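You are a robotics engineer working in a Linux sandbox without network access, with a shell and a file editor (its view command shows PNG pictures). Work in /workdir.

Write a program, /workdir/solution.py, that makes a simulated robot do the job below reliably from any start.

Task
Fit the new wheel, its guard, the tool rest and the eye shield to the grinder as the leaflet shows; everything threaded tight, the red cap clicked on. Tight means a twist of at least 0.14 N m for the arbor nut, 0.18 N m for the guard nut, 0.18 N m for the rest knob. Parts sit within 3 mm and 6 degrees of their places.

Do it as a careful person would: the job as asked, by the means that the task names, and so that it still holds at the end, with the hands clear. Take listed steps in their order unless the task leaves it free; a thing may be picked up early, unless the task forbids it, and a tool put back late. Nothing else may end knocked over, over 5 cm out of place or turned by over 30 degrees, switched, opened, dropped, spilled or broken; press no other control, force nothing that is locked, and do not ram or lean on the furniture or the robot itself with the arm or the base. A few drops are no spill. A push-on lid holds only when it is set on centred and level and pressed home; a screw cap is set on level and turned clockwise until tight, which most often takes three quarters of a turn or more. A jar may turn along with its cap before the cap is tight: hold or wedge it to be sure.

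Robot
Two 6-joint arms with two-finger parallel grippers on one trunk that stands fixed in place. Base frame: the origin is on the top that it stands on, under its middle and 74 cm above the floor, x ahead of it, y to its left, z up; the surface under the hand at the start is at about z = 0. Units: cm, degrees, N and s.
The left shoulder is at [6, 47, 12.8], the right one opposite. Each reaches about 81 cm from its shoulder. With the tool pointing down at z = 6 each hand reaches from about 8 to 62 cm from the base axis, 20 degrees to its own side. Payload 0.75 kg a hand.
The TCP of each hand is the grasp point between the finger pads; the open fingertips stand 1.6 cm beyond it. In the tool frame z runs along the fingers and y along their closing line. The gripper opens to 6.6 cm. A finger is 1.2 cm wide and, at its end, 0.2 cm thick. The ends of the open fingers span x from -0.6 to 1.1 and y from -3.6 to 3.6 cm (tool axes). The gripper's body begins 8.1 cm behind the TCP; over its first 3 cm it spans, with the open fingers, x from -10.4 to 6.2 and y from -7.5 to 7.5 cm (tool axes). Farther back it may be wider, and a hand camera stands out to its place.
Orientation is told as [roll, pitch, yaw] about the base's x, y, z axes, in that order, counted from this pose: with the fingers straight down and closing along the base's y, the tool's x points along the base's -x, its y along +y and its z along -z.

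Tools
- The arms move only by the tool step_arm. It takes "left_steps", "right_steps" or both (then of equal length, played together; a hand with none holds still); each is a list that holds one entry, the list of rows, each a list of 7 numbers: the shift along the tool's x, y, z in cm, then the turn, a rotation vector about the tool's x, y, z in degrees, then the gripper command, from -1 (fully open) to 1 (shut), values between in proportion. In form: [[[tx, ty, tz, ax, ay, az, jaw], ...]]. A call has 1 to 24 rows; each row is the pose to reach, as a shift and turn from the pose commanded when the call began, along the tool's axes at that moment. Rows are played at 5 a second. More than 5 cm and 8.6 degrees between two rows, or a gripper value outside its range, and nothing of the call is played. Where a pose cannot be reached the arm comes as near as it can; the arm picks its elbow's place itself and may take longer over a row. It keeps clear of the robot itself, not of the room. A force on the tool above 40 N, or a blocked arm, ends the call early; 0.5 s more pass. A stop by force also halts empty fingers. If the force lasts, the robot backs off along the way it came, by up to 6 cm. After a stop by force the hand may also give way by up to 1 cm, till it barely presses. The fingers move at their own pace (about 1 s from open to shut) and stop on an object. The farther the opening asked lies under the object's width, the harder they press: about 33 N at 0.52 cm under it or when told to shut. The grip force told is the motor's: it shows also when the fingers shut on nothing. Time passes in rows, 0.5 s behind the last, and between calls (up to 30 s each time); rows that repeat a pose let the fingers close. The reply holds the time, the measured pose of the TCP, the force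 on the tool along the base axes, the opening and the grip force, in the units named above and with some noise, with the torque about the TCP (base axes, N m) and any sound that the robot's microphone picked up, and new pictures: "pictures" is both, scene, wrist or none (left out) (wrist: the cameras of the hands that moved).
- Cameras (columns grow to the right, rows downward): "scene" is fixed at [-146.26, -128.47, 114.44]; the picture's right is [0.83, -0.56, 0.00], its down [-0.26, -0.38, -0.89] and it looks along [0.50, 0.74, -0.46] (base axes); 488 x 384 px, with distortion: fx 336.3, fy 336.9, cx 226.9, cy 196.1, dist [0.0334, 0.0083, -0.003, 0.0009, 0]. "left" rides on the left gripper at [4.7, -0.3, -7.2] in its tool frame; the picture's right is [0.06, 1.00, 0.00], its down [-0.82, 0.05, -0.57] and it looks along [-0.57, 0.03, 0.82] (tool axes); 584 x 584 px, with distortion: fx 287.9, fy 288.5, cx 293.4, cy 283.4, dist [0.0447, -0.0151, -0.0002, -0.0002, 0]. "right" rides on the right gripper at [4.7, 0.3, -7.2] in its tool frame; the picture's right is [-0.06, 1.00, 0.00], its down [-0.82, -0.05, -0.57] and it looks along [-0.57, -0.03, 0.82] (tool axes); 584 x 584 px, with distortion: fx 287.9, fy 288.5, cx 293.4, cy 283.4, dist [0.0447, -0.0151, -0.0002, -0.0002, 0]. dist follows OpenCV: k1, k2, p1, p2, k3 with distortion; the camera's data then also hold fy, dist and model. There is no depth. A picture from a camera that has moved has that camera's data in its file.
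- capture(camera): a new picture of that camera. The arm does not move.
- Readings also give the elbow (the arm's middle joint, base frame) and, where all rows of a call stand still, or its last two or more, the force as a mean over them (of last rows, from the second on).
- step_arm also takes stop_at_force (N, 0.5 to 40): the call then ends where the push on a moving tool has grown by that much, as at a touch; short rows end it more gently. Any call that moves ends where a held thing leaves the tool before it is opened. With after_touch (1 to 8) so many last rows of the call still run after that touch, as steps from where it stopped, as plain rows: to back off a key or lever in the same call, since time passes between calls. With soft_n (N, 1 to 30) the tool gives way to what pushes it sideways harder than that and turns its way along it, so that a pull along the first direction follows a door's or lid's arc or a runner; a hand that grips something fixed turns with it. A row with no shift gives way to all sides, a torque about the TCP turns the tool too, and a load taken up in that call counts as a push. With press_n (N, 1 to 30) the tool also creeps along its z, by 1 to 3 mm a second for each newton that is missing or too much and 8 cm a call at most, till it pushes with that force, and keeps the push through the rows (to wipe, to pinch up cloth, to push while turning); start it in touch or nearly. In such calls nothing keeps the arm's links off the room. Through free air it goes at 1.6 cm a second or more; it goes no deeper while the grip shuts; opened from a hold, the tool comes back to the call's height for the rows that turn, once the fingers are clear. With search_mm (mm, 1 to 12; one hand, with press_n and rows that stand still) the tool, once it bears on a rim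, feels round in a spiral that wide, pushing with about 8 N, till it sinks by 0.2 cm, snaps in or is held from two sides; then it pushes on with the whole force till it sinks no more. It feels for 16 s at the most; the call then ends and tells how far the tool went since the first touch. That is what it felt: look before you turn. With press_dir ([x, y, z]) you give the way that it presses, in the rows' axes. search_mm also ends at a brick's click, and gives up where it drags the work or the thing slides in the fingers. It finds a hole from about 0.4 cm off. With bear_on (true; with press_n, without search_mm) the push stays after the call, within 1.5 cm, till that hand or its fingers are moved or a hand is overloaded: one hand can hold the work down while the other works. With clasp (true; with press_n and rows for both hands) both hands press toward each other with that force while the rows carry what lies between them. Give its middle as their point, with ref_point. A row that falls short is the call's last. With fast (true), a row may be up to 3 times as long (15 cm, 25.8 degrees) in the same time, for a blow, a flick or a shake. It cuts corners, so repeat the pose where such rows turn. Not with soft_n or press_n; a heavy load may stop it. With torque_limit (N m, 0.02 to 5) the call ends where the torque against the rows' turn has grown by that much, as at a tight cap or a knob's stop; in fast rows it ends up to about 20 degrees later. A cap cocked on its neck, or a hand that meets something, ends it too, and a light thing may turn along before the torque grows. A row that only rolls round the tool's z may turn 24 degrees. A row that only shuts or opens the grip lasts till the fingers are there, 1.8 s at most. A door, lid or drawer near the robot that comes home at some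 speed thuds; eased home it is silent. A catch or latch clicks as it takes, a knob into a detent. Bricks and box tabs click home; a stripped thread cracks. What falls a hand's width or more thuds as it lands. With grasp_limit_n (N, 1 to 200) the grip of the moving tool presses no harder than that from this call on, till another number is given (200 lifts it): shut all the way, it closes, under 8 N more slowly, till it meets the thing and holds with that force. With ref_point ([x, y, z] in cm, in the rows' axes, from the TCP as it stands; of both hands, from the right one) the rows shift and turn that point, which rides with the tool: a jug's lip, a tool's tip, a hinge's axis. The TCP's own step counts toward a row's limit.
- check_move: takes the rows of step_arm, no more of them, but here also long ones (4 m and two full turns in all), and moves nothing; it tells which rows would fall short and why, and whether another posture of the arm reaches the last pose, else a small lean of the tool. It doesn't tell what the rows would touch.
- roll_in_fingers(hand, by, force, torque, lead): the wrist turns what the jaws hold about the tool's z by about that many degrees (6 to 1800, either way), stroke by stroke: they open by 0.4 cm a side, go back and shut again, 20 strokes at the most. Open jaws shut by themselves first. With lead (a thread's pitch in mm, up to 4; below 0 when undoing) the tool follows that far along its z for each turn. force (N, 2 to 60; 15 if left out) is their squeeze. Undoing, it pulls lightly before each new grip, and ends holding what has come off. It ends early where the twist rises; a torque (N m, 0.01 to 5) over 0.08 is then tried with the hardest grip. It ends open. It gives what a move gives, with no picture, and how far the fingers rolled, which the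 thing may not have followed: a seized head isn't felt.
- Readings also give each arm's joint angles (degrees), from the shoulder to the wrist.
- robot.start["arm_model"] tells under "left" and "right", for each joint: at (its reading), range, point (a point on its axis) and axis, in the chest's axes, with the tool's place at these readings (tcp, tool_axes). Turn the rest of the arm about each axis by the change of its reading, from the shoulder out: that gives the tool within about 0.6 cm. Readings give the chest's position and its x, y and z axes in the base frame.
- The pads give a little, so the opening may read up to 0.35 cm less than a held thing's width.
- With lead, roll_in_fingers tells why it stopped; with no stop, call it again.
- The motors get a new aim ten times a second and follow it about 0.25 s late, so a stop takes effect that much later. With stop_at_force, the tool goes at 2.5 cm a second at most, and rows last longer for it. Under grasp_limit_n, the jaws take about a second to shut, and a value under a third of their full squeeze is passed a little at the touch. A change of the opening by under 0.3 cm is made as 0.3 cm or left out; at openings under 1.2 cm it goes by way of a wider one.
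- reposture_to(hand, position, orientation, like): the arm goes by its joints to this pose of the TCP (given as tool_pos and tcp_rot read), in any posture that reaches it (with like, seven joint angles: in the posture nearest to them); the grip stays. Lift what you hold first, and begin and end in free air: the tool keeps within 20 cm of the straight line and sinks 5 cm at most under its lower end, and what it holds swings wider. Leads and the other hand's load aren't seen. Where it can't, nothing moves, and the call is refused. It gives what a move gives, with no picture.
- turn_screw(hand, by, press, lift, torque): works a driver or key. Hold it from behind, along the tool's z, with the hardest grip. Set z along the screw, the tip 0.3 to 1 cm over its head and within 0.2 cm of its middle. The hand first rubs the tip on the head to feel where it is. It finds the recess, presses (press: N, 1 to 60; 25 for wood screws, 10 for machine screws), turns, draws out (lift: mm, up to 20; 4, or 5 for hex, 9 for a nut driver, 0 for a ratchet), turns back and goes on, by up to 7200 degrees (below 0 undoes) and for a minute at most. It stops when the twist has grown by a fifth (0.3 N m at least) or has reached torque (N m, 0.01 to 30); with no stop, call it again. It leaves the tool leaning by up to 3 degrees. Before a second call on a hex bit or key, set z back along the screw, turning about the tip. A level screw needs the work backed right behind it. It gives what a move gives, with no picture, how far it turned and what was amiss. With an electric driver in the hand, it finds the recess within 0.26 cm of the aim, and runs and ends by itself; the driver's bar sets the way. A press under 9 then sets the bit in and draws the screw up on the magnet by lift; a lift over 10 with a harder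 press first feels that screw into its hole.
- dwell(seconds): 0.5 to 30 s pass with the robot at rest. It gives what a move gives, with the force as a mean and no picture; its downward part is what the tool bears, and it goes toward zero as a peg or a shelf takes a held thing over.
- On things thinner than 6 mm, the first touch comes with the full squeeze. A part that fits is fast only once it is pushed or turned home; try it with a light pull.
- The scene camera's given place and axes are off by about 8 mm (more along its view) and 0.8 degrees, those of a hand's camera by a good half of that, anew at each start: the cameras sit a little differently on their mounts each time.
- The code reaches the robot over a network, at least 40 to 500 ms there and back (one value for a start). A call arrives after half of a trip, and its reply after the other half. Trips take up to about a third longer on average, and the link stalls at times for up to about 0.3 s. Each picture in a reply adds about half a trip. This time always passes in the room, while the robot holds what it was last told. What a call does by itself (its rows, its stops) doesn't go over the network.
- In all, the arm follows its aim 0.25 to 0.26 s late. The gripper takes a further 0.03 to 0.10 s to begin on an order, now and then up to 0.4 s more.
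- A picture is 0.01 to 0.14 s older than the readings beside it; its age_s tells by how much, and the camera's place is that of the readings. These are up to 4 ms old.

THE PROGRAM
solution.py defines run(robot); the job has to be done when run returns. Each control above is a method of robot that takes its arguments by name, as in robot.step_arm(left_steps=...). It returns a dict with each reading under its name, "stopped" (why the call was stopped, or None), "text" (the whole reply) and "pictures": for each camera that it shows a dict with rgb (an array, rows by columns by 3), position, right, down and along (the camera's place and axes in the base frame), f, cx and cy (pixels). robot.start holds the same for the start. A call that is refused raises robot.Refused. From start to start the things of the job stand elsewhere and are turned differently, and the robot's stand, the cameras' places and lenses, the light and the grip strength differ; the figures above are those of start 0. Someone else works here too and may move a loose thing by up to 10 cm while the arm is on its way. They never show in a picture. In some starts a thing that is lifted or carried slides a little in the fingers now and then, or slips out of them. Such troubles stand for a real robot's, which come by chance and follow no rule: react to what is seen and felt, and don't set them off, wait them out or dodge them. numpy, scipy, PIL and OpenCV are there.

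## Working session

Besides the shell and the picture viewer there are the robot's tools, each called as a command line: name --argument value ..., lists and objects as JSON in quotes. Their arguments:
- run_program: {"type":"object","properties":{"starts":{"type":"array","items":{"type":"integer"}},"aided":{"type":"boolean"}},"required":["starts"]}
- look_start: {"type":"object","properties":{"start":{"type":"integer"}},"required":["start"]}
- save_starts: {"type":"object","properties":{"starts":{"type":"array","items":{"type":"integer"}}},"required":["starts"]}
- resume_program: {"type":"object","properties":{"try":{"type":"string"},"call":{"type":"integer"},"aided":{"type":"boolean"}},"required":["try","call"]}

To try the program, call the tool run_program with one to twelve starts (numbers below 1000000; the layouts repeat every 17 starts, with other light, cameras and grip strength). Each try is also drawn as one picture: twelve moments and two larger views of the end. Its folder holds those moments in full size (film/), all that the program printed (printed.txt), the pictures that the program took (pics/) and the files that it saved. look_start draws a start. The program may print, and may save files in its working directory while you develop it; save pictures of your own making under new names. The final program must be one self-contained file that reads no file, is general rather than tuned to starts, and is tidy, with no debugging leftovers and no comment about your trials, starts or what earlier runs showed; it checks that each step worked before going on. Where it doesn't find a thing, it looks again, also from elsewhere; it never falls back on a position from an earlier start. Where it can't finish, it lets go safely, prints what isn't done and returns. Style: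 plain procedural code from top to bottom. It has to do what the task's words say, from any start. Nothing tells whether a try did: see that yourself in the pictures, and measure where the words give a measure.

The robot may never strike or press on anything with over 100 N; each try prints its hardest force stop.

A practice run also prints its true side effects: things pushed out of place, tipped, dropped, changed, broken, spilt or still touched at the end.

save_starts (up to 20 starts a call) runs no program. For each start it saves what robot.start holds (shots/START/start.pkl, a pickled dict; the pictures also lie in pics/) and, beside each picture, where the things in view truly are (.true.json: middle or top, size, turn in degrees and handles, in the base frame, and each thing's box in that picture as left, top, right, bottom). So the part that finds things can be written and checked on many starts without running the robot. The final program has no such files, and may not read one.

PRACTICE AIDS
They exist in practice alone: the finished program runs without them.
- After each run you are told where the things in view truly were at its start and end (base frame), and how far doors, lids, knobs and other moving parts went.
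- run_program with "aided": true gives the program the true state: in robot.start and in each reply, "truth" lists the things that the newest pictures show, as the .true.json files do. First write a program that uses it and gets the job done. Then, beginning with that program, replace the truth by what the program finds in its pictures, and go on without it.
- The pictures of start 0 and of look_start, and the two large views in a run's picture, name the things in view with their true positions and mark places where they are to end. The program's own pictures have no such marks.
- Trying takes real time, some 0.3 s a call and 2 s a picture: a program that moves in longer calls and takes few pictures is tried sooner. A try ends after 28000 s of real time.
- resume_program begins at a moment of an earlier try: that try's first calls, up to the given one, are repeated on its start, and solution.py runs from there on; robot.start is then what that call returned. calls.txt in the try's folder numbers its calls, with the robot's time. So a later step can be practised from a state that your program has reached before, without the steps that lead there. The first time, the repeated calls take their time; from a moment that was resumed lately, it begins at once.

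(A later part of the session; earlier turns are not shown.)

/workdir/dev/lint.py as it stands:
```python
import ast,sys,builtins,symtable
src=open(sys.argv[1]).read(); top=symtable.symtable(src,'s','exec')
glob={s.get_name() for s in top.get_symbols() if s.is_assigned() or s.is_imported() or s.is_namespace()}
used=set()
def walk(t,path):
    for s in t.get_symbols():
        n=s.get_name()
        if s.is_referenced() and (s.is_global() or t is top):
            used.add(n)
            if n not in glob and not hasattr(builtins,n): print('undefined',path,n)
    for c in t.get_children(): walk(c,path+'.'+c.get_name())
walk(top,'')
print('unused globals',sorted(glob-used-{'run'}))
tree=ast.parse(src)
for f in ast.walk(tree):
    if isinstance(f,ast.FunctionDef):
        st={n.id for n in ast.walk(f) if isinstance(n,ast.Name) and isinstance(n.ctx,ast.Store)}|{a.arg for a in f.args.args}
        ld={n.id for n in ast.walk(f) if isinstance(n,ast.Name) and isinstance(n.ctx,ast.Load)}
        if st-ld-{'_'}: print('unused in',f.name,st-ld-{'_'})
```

View /workdir/runs/035_start3007/film.png

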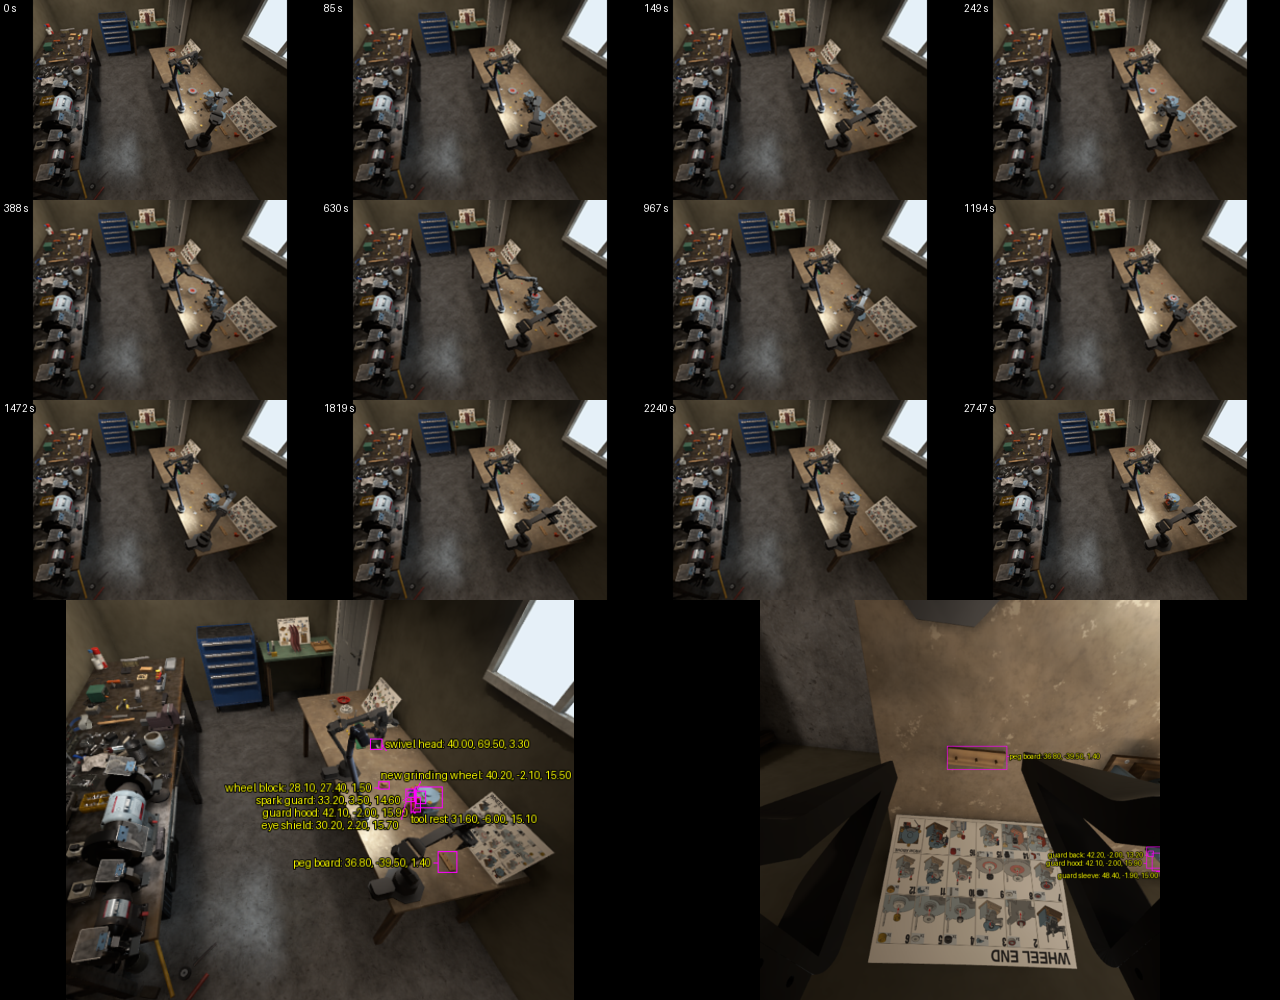

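```bash
cd /workdir; ls runs/035_start3007 runs/035_start3007/film; ls runs/035_start3007/pics | tail -12; tail -12 runs/035_start3007/calls.txt; for d in runs/035_*; do echo $d $(ls $d/pics/*.png | wc -l) $(grep -c capture $d/calls.txt) $(cat $d/printed.txt); done
```

```text
runs/035_start3007:
calls.txt
film
film.png
pics
printed.txt
solution.py

runs/035_start3007/film:
00_0s.png
01_85s.png
02_149s.png
03_242s.png
04_388s.png
05_630s.png
06_967s.png
07_1194s.png
08_1472s.png
09_1819s.png
10_2240s.png
11_2747s.png
883_left.json
883_left.png
884_left.json
884_left.png
885_left.json
885_left.png
886_left.json
886_left.png
887_left.json
887_left.png
888_left.json
888_left.png
811 2698.2 s step_arm
812 2698.8 s capture
813 2703.2 s step_arm
814 2706.9 s step_arm
815 2712.8 s step_arm
816 2713.8 s step_arm
817 2717.3 s step_arm
818 2720.7 s step_arm
819 2729.8 s step_arm
820 2733.3 s step_arm
821 2736.8 s step_arm
822 2746.7 s step_arm
runs/035_start3000 261 78 All parts are fitted.
runs/035_start3001 247 66 All parts are fitted.
runs/035_start3002 225 63 All parts are fitted.
runs/035_start3003 268 64 All parts are fitted.
runs/035_start3004 248 68 All parts are fitted.
runs/035_start3005 239 67 All parts are fitted.
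runs/035_start3006 240 66 All parts are fitted.
runs/035_start3007 284 70 All parts are fitted.
runs/035_start3008 247 67 All parts are fitted.
runs/035_start3009 269 83 All parts are fitted.
runs/035_start3010 223 61 All parts are fitted.
runs/035_start3011 228 64 All parts are fitted.
```

```bash
cd /workdir; python - <<'E'
import glob,cv2,numpy as np,os,re
rows=[]
for d in sorted(glob.glob('runs/035_*')):
    P=sorted(glob.glob(d+'/pics/*.png'),key=lambda p:int(os.path.basename(p).split('_')[0]))
    print(d,[os.path.basename(p) for p in P[-4:]])
    ims=[]
    for p in P[-2:]:
        im=cv2.imread(p)[::-1,::-1]
        im=(255*(im/255.)**.75).astype(np.uint8)
        im=cv2.resize(im[90:560,57:527],(400,400),interpolation=cv2.INTER_AREA).copy()
        cv2.putText(im,d[-4:],(5,20),0,.7,(0,255,255),2)
        ims.append(im)
    rows.append(np.hstack(ims))
for k in range(2):
    R=rows[6*k:6*k+6]
    cv2.imwrite(f'/tmp/end{k}.png',np.vstack([np.hstack(R[i:i+2]) for i in (0,2,4)]))
E
```

```text
runs/035_start3000 ['779_left.png', '780_right.png', '787_left.png', '788_right.png']
runs/035_start3001 ['780_left.png', '781_right.png', '786_left.png', '787_right.png']
runs/035_start3002 ['689_left.png', '690_right.png', '696_left.png', '697_right.png']
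runs/035_start3003 ['783_left.png', '784_right.png', '789_left.png', '790_right.png']
runs/035_start3004 ['786_left.png', '787_right.png', '792_left.png', '793_right.png']
runs/035_start3005 ['723_left.png', '724_right.png', '729_left.png', '730_right.png']
runs/035_start3006 ['729_left.png', '730_right.png', '734_left.png', '735_right.png']
runs/035_start3007 ['885_left.png', '886_left.png', '887_left.png', '888_left.png']
runs/035_start3008 ['769_left.png', '770_right.png', '776_left.png', '777_right.png']
runs/035_start3009 ['790_right.png', '791_left.png', '797_right.png', '798_left.png']
runs/035_start3010 ['685_right.png', '686_left.png', '690_right.png', '691_left.png']
runs/035_start3011 ['695_right.png', '696_left.png', '702_right.png', '703_left.png']
```

View /tmp/end0.png

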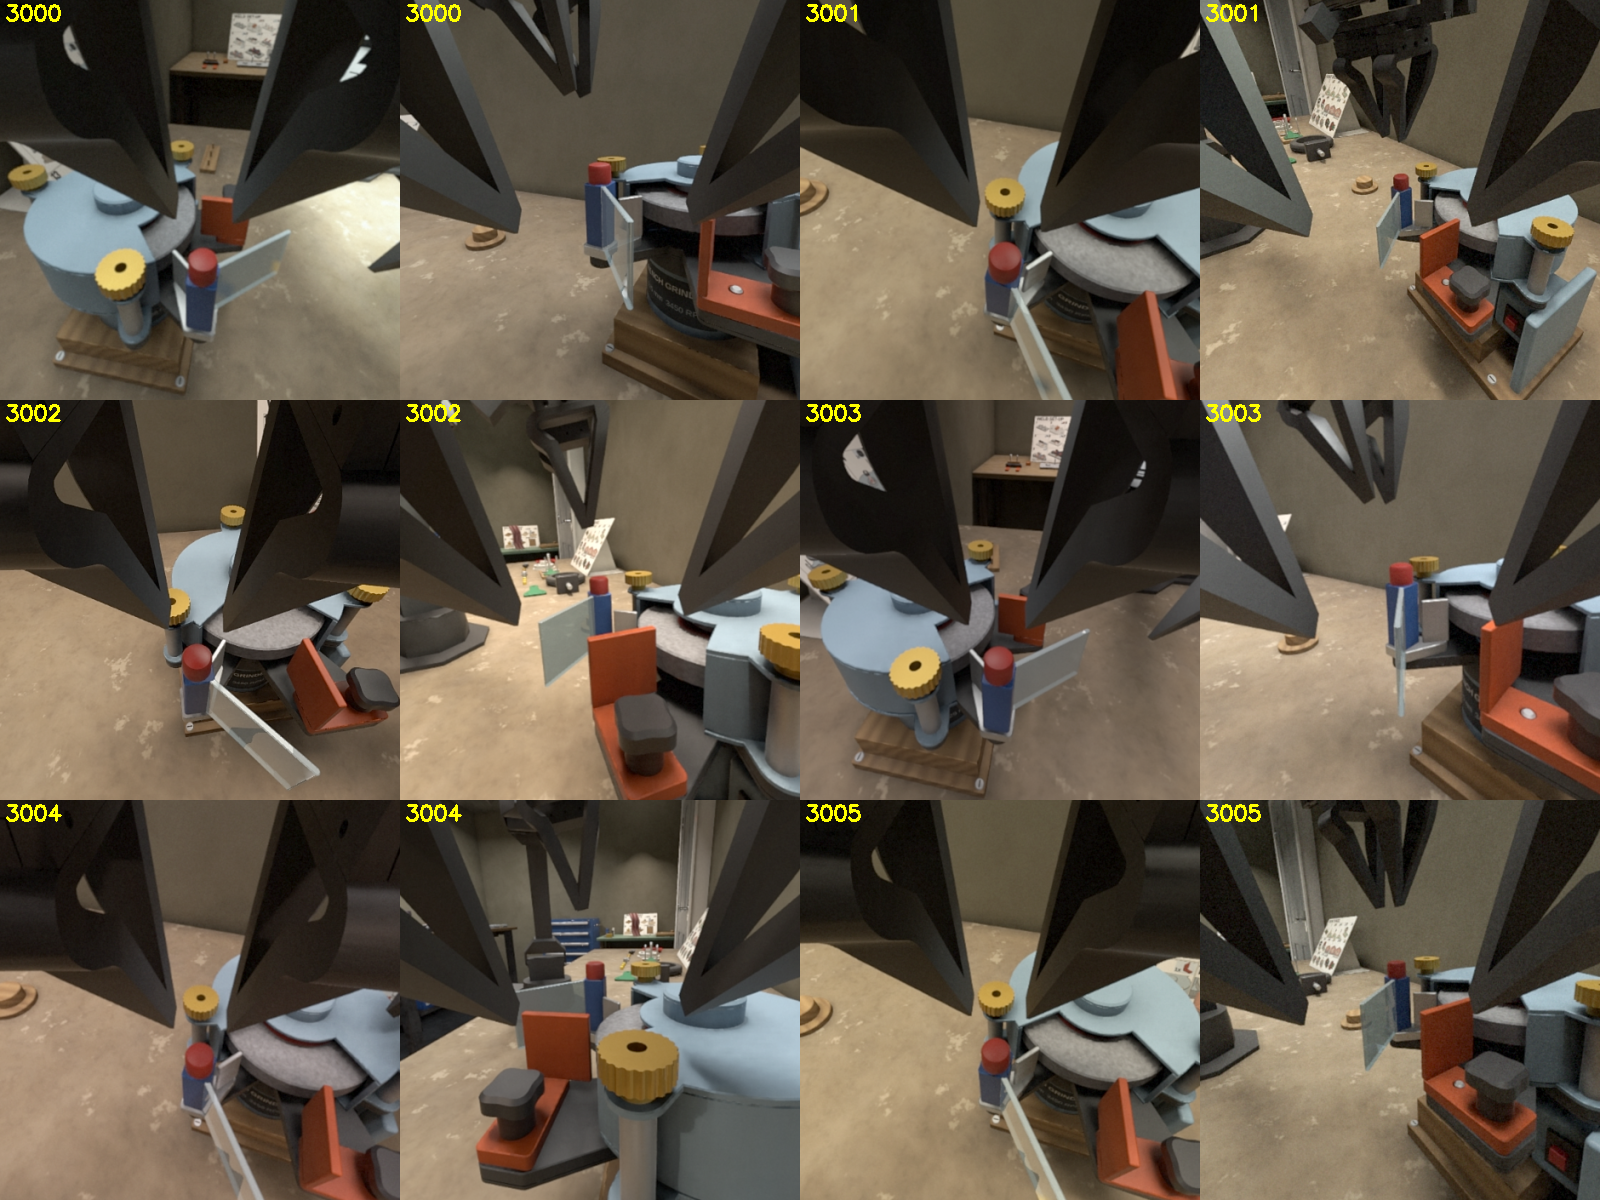

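View /tmp/end1.png

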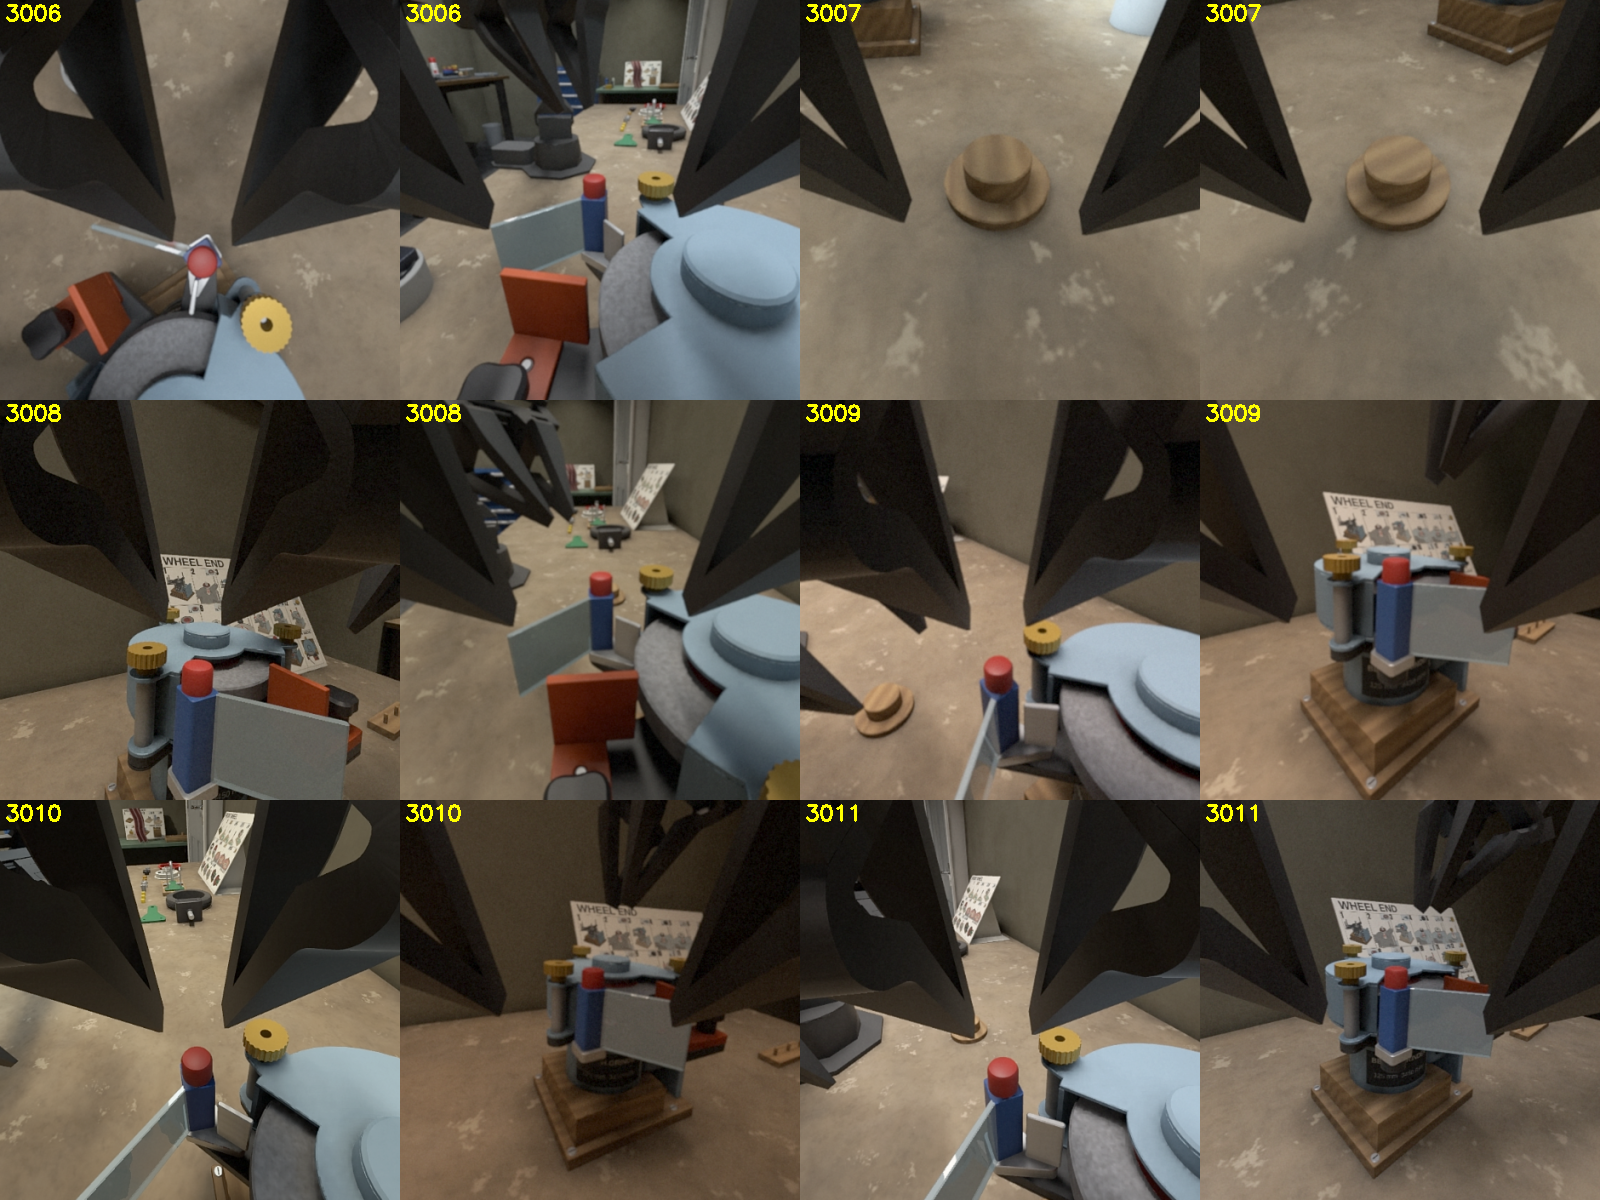

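```bash
cd /workdir; python - <<'E'
import glob,cv2,numpy as np,os,re
def mont(run,idx,name,cols=4,s=380):
    P=sorted(glob.glob(f'runs/{run}/pics/*.png'),key=lambda p:int(os.path.basename(p).split('_')[0]))
    ims=[]
    for p in idx(P):
        im=cv2.imread(p)[::-1,::-1]
        im=(255*(im/255.)**.75).astype(np.uint8)
        im=cv2.resize(im,(s,s),interpolation=cv2.INTER_AREA).copy()
        cv2.putText(im,os.path.basename(p)[:-4],(5,16),0,.55,(0,255,255),2)
        ims.append(im)
    while len(ims)%cols: ims.append(np.zeros_like(ims[0]))
    cv2.imwrite(name,np.vstack([np.hstack(ims[i:i+cols]) for i in range(0,len(ims),cols)]))
num=lambda p:int(os.path.basename(p).split('_')[0])
P=sorted(glob.glob('runs/035_start3007/pics/*.png'),key=num); print([os.path.basename(p)[:-4].replace('_left','l').replace('_right','r') for p in P][60:150])
mont('035_start3007',lambda P:P[-14:-6],'/tmp/a.png')
mont('035_start3007',lambda P:P[76:124],'/tmp/b.png',8,200)
E
```

```text
['117r', '125r', '126l', '128r', '129l', '136r', '137l', '140l', '142l', '150l', '151r', '153l', '154r', '155l', '156r', '158l', '160r', '164l', '165r', '169l', '170l', '178l', '179r', '189l', '190l', '197l', '198r', '210l', '211l', '217l', '218l', '219l', '220l', '222l', '223l', '224l', '225l', '226l', '229l', '230l', '237l', '238r', '247l', '248l', '256l', '257r', '258l', '259r', '260l', '261r', '267l', '269r', '272l', '273l', '282l', '283r', '286l', '287r', '293l', '294r', '297r', '298r', '308l', '309l', '310l', '311l', '312l', '313l', '317r', '318r', '325r', '326l', '328r', '329l', '333r', '342r', '350r', '357r', '363r', '372r', '373r', '380r', '381l', '383r', '384l', '385r', '386l', '388r', '389l', '395r']
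```

View /tmp/a.png

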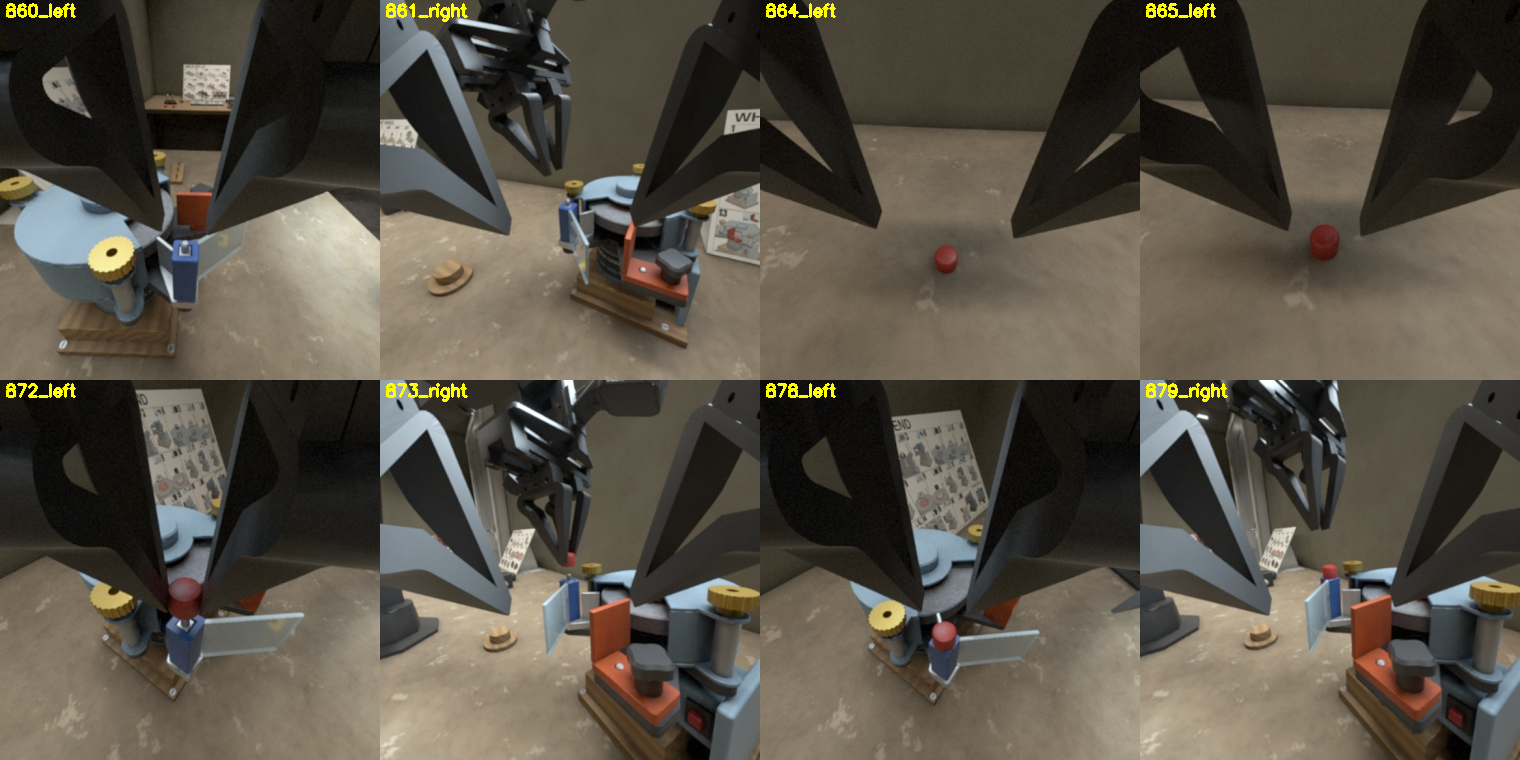

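View /tmp/b.png

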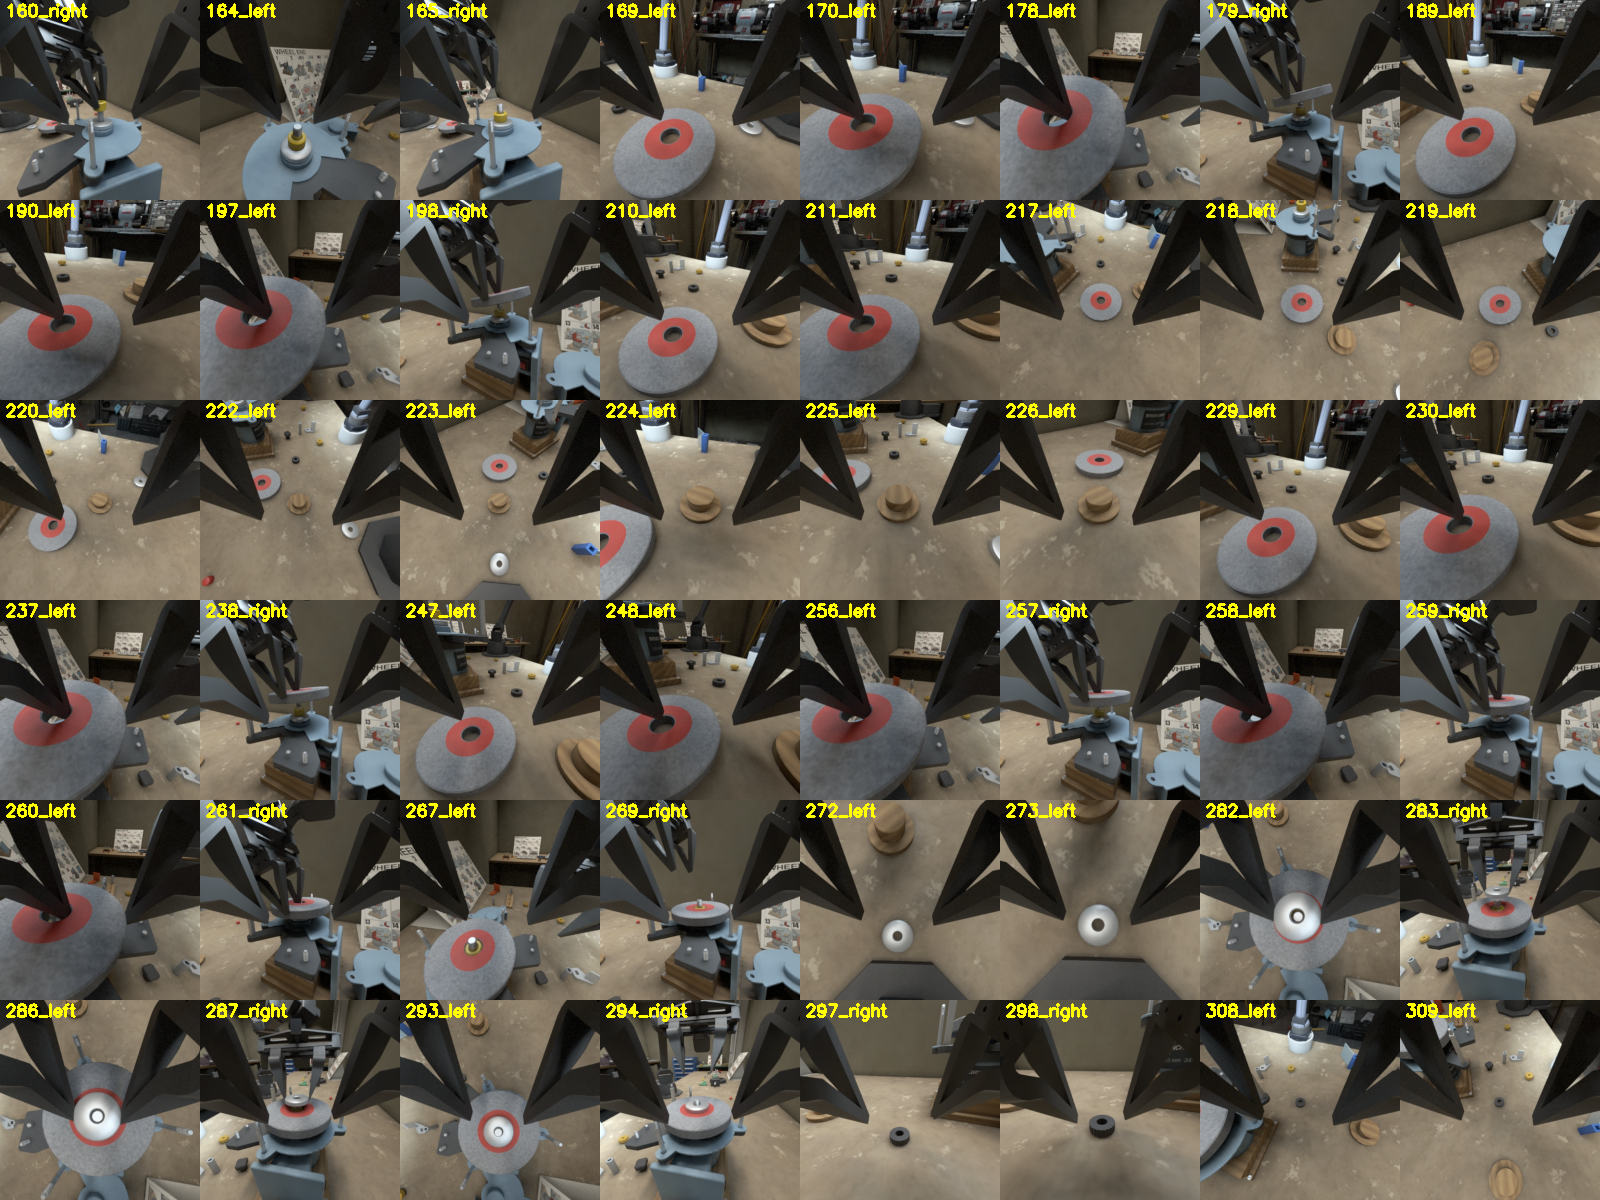

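```bash
cd /workdir; python - <<'E'
import glob,cv2,numpy as np,os,re
num=lambda p:int(os.path.basename(p).split('_')[0])
def tile(p,s,label):
    im=cv2.imread(p)[::-1,::-1]; im=(255*(im/255.)**.75).astype(np.uint8)
    im=cv2.resize(im,(s,s),interpolation=cv2.INTER_AREA).copy(); cv2.putText(im,label,(3,14),0,.45,(0,255,255),1); return im
def save(ims,cols,name):
    while len(ims)%cols: ims.append(np.zeros_like(ims[0]))
    cv2.imwrite(name,np.vstack([np.hstack(ims[i:i+cols]) for i in range(0,len(ims),cols)]))
ims=[]
for d in sorted(glob.glob('runs/035_*')):
    P=sorted(glob.glob(d+'/pics/*.png'),key=num)
    N=[(num(p),p.split('_')[-1][0]) for p in P]
    first=next(i for i in range(1,len(N)) if N[i][0]-N[i-1][0]>=6)
    ev=[];i=first
    while i<len(N)-2:
        j=i
        while j+1<len(N) and N[j+1][1]==N[i][1] and N[j+1][0]-N[j][0]<=2: j+=1
        if j-i>=2 and not(ev and N[i][0]-ev[-1][2]<4): ev.append((i,N[i][0],N[j][0]))
        i=j+1
    print(d[-4:],[(a,b,'gap',a-N[i-1][0]) for i,a,b in ev])
    for i,a,b in ev: ims+=[tile(P[k],190,d[-4:]+' '+os.path.basename(P[k])[:-4]) for k in (i-2,i-1,i,i+2)]
save(ims,8,'/tmp/a.png')
P=sorted(glob.glob('runs/035_start3006/pics/*.png'),key=num)
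save([tile(p,300,os.path.basename(p)[:-4]) for p in P[-46:-4:3]],5,'/tmp/b.png')
E
cmp solution.py runs/035_start3000/solution.py && echo same
```

```text
3000 []
3001 [(348, 351, 'gap', 6)]
3002 []
3003 [(192, 198, 'gap', 4), (742, 749, 'gap', 3)]
3004 [(651, 654, 'gap', 3)]
3005 [(129, 135, 'gap', 3)]
3006 [(656, 658, 'gap', 7)]
3007 [(217, 226, 'gap', 6), (308, 313, 'gap', 10), (883, 888, 'gap', 4)]
3008 [(353, 362, 'gap', 3)]
3009 []
3010 [(171, 174, 'gap', 3)]
3011 [(325, 328, 'gap', 3)]
same
```

View /tmp/a.png

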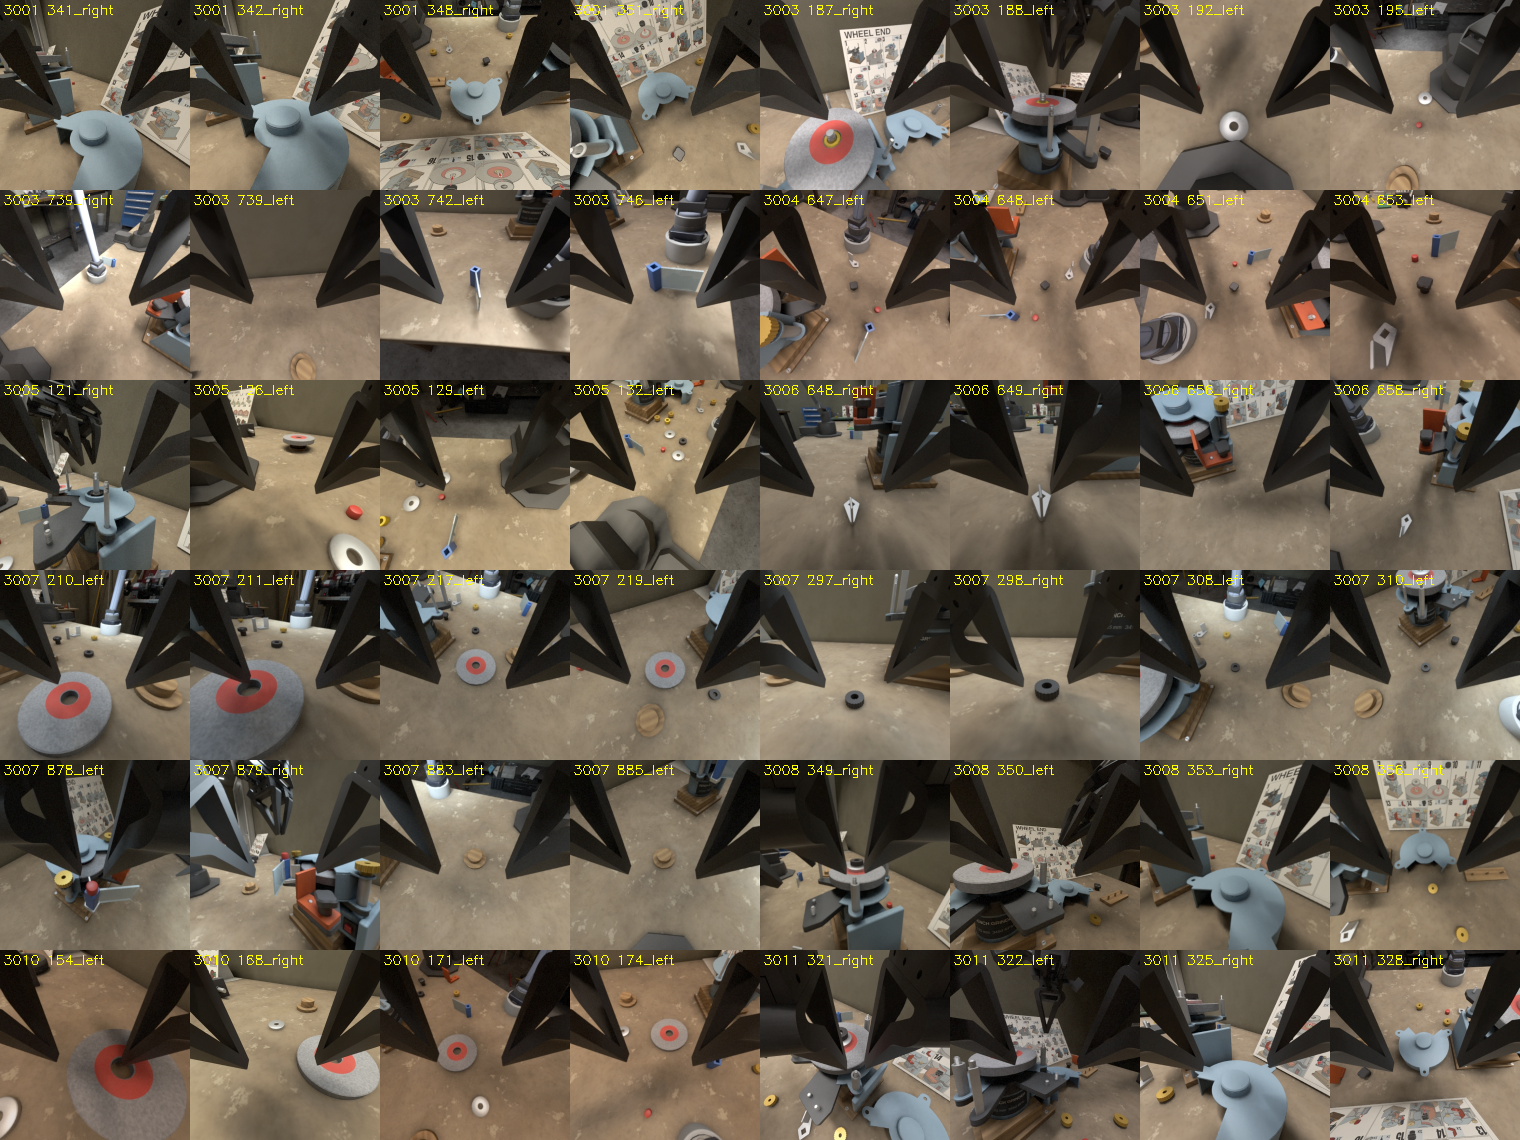

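View /tmp/b.png

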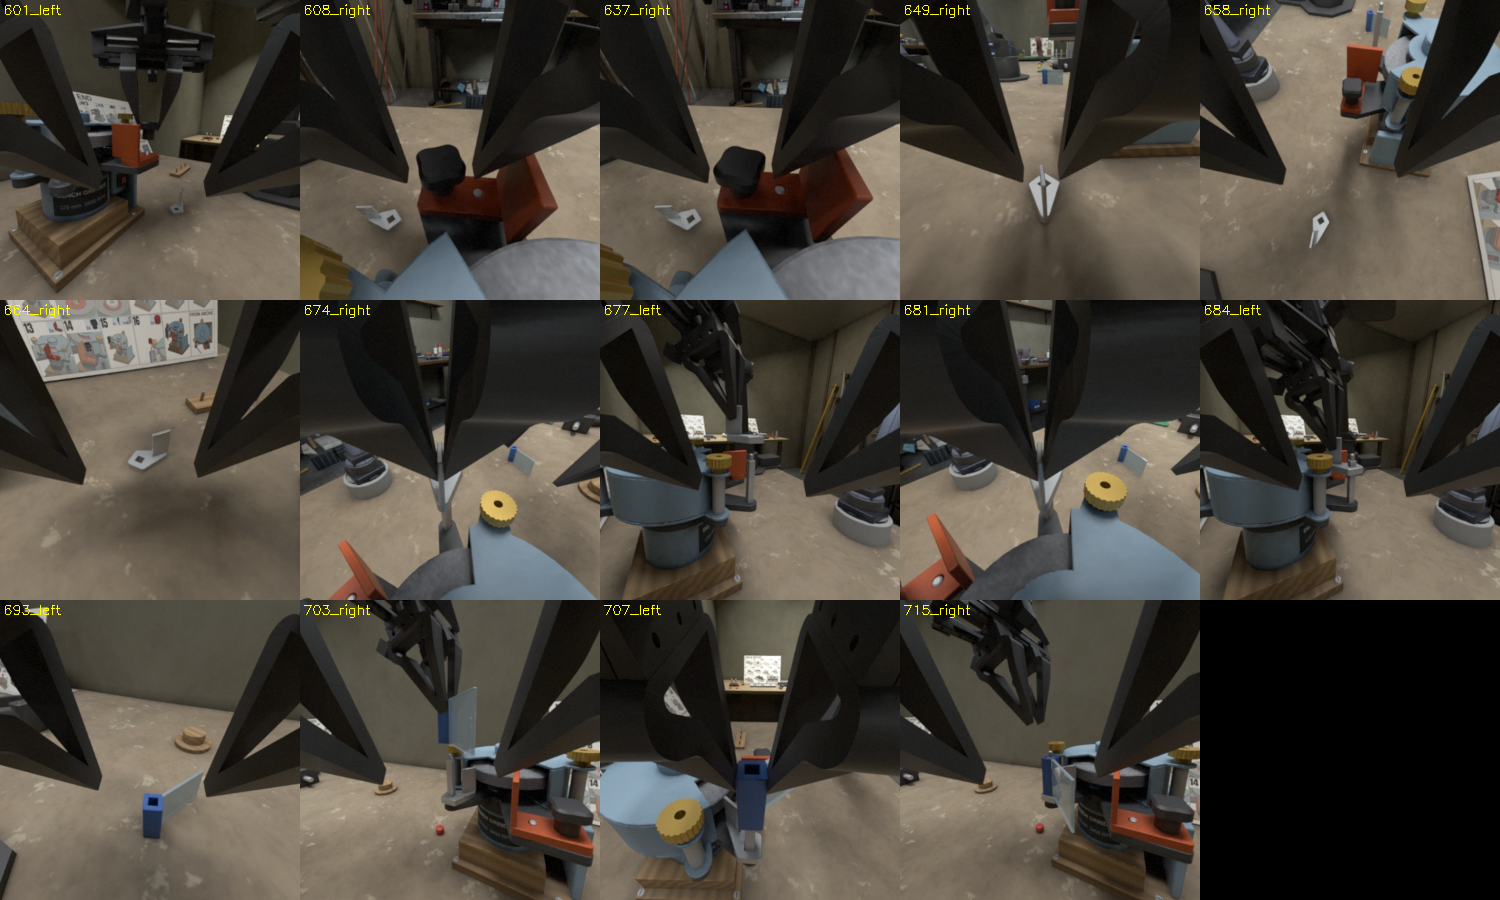

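```bash
cd /workdir; python - <<'E'
import glob,cv2,numpy as np,os
num=lambda p:int(os.path.basename(p).split('_')[0])
def tile(p,s,label):
    im=cv2.imread(p)[::-1,::-1]; im=(255*(im/255.)**.7).astype(np.uint8)
    im=cv2.resize(im,(s,s),interpolation=cv2.INTER_AREA).copy(); cv2.putText(im,label,(3,14),0,.45,(0,255,255),1); return im
P=[p for p in sorted(glob.glob('runs/035_start3004/pics/*.png'),key=num) if 615<num(p)<=648][-5:]
Q=sorted(glob.glob('runs/035_start3006/pics/*.png'),key=num)
Q=[p for p in Q if num(p)>=656 and num(p)<=657]+[p for p in Q if 705<num(p)<730 and 'left' in p][-3:]
cv2.imwrite('/tmp/a.png',np.vstack([np.hstack([tile(p,320,r+' '+os.path.basename(p)[:-4]) for p in L]) for r,L in (('3004',P),('3006',Q))]))
E
python dev/lint.py solution.py; ls -l solution.py
```

```text
unused globals ['z']
-rw-r--r-- 1 agent agent 137452 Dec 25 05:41 solution.py
```

View /tmp/a.png

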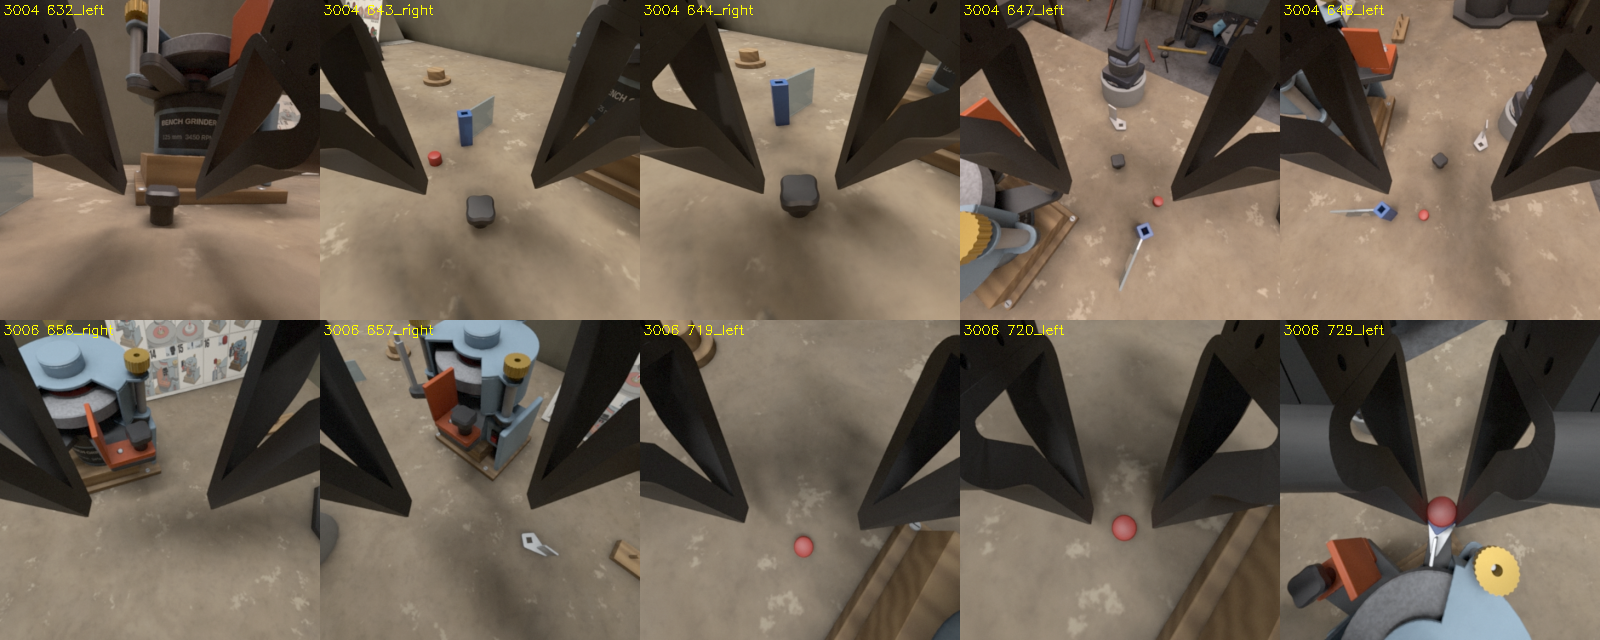

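```bash
cd /workdir; python - <<'E'
import glob,cv2,numpy as np,os
num=lambda p:int(os.path.basename(p).split('_')[0])
def tile(p,s,label):
    im=cv2.imread(p)[::-1,::-1]; im=(255*(im/255.)**.7).astype(np.uint8)
    im=cv2.resize(im,(s,s),interpolation=cv2.INTER_AREA).copy(); cv2.putText(im,label,(3,14),0,.45,(0,255,255),1); return im
Q=[p for p in sorted(glob.glob('runs/035_start3006/pics/*.png'),key=num) if 400<num(p)<600]
Q=[Q[int(i)] for i in np.linspace(0,len(Q)-1,15)]
T=[tile(p,300,os.path.basename(p)[:-4]) for p in Q]
cv2.imwrite('/tmp/a.png',np.vstack([np.hstack(T[i:i+5]) for i in (0,5,10)]))
E
```

```text
(no output)
```

View /tmp/a.png

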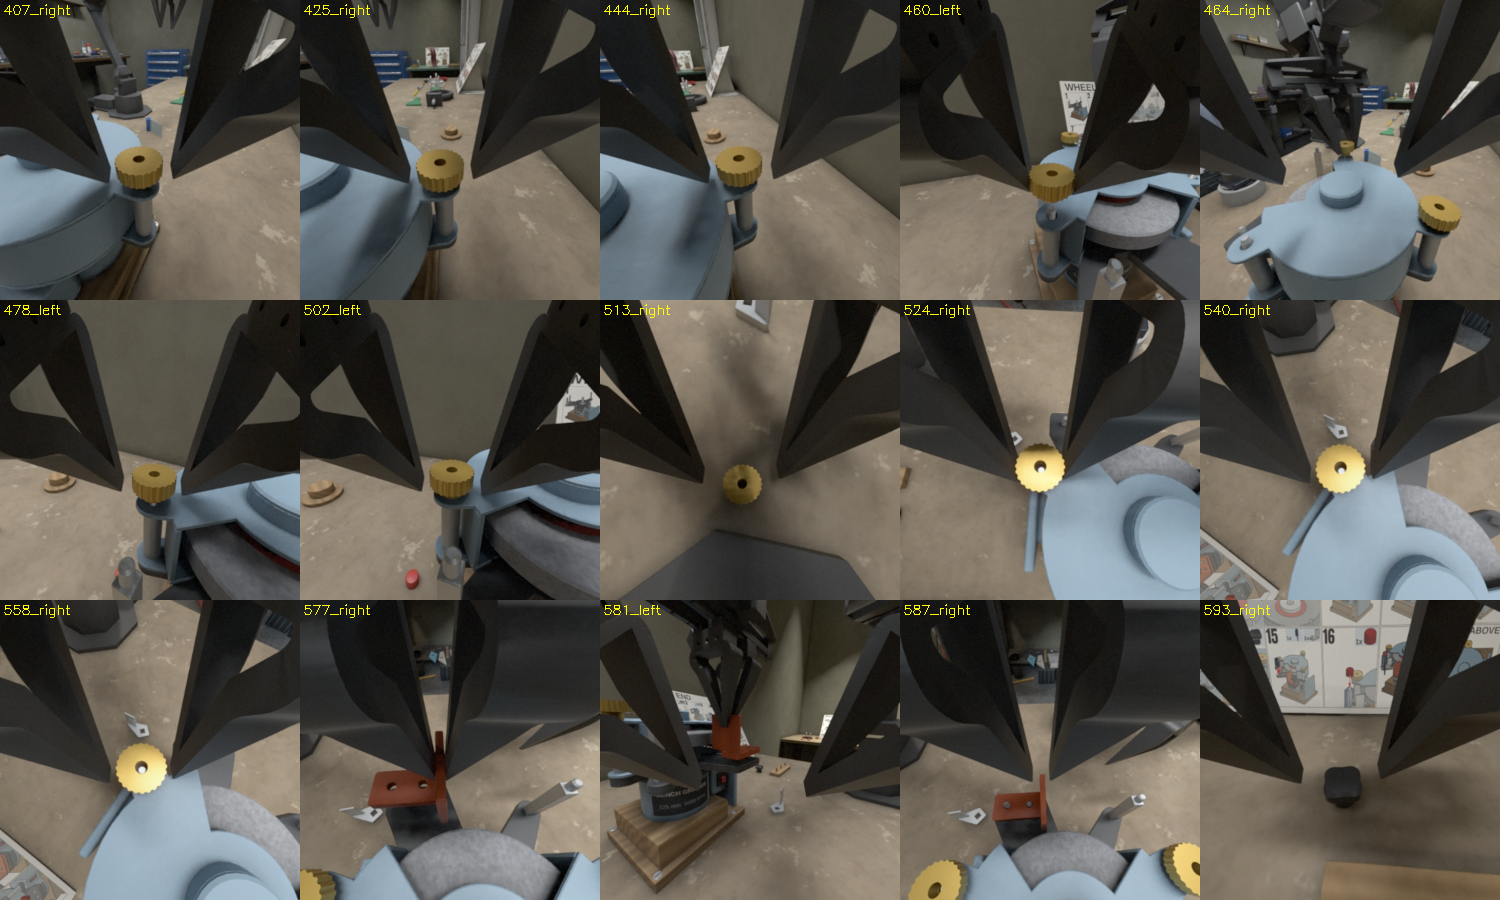

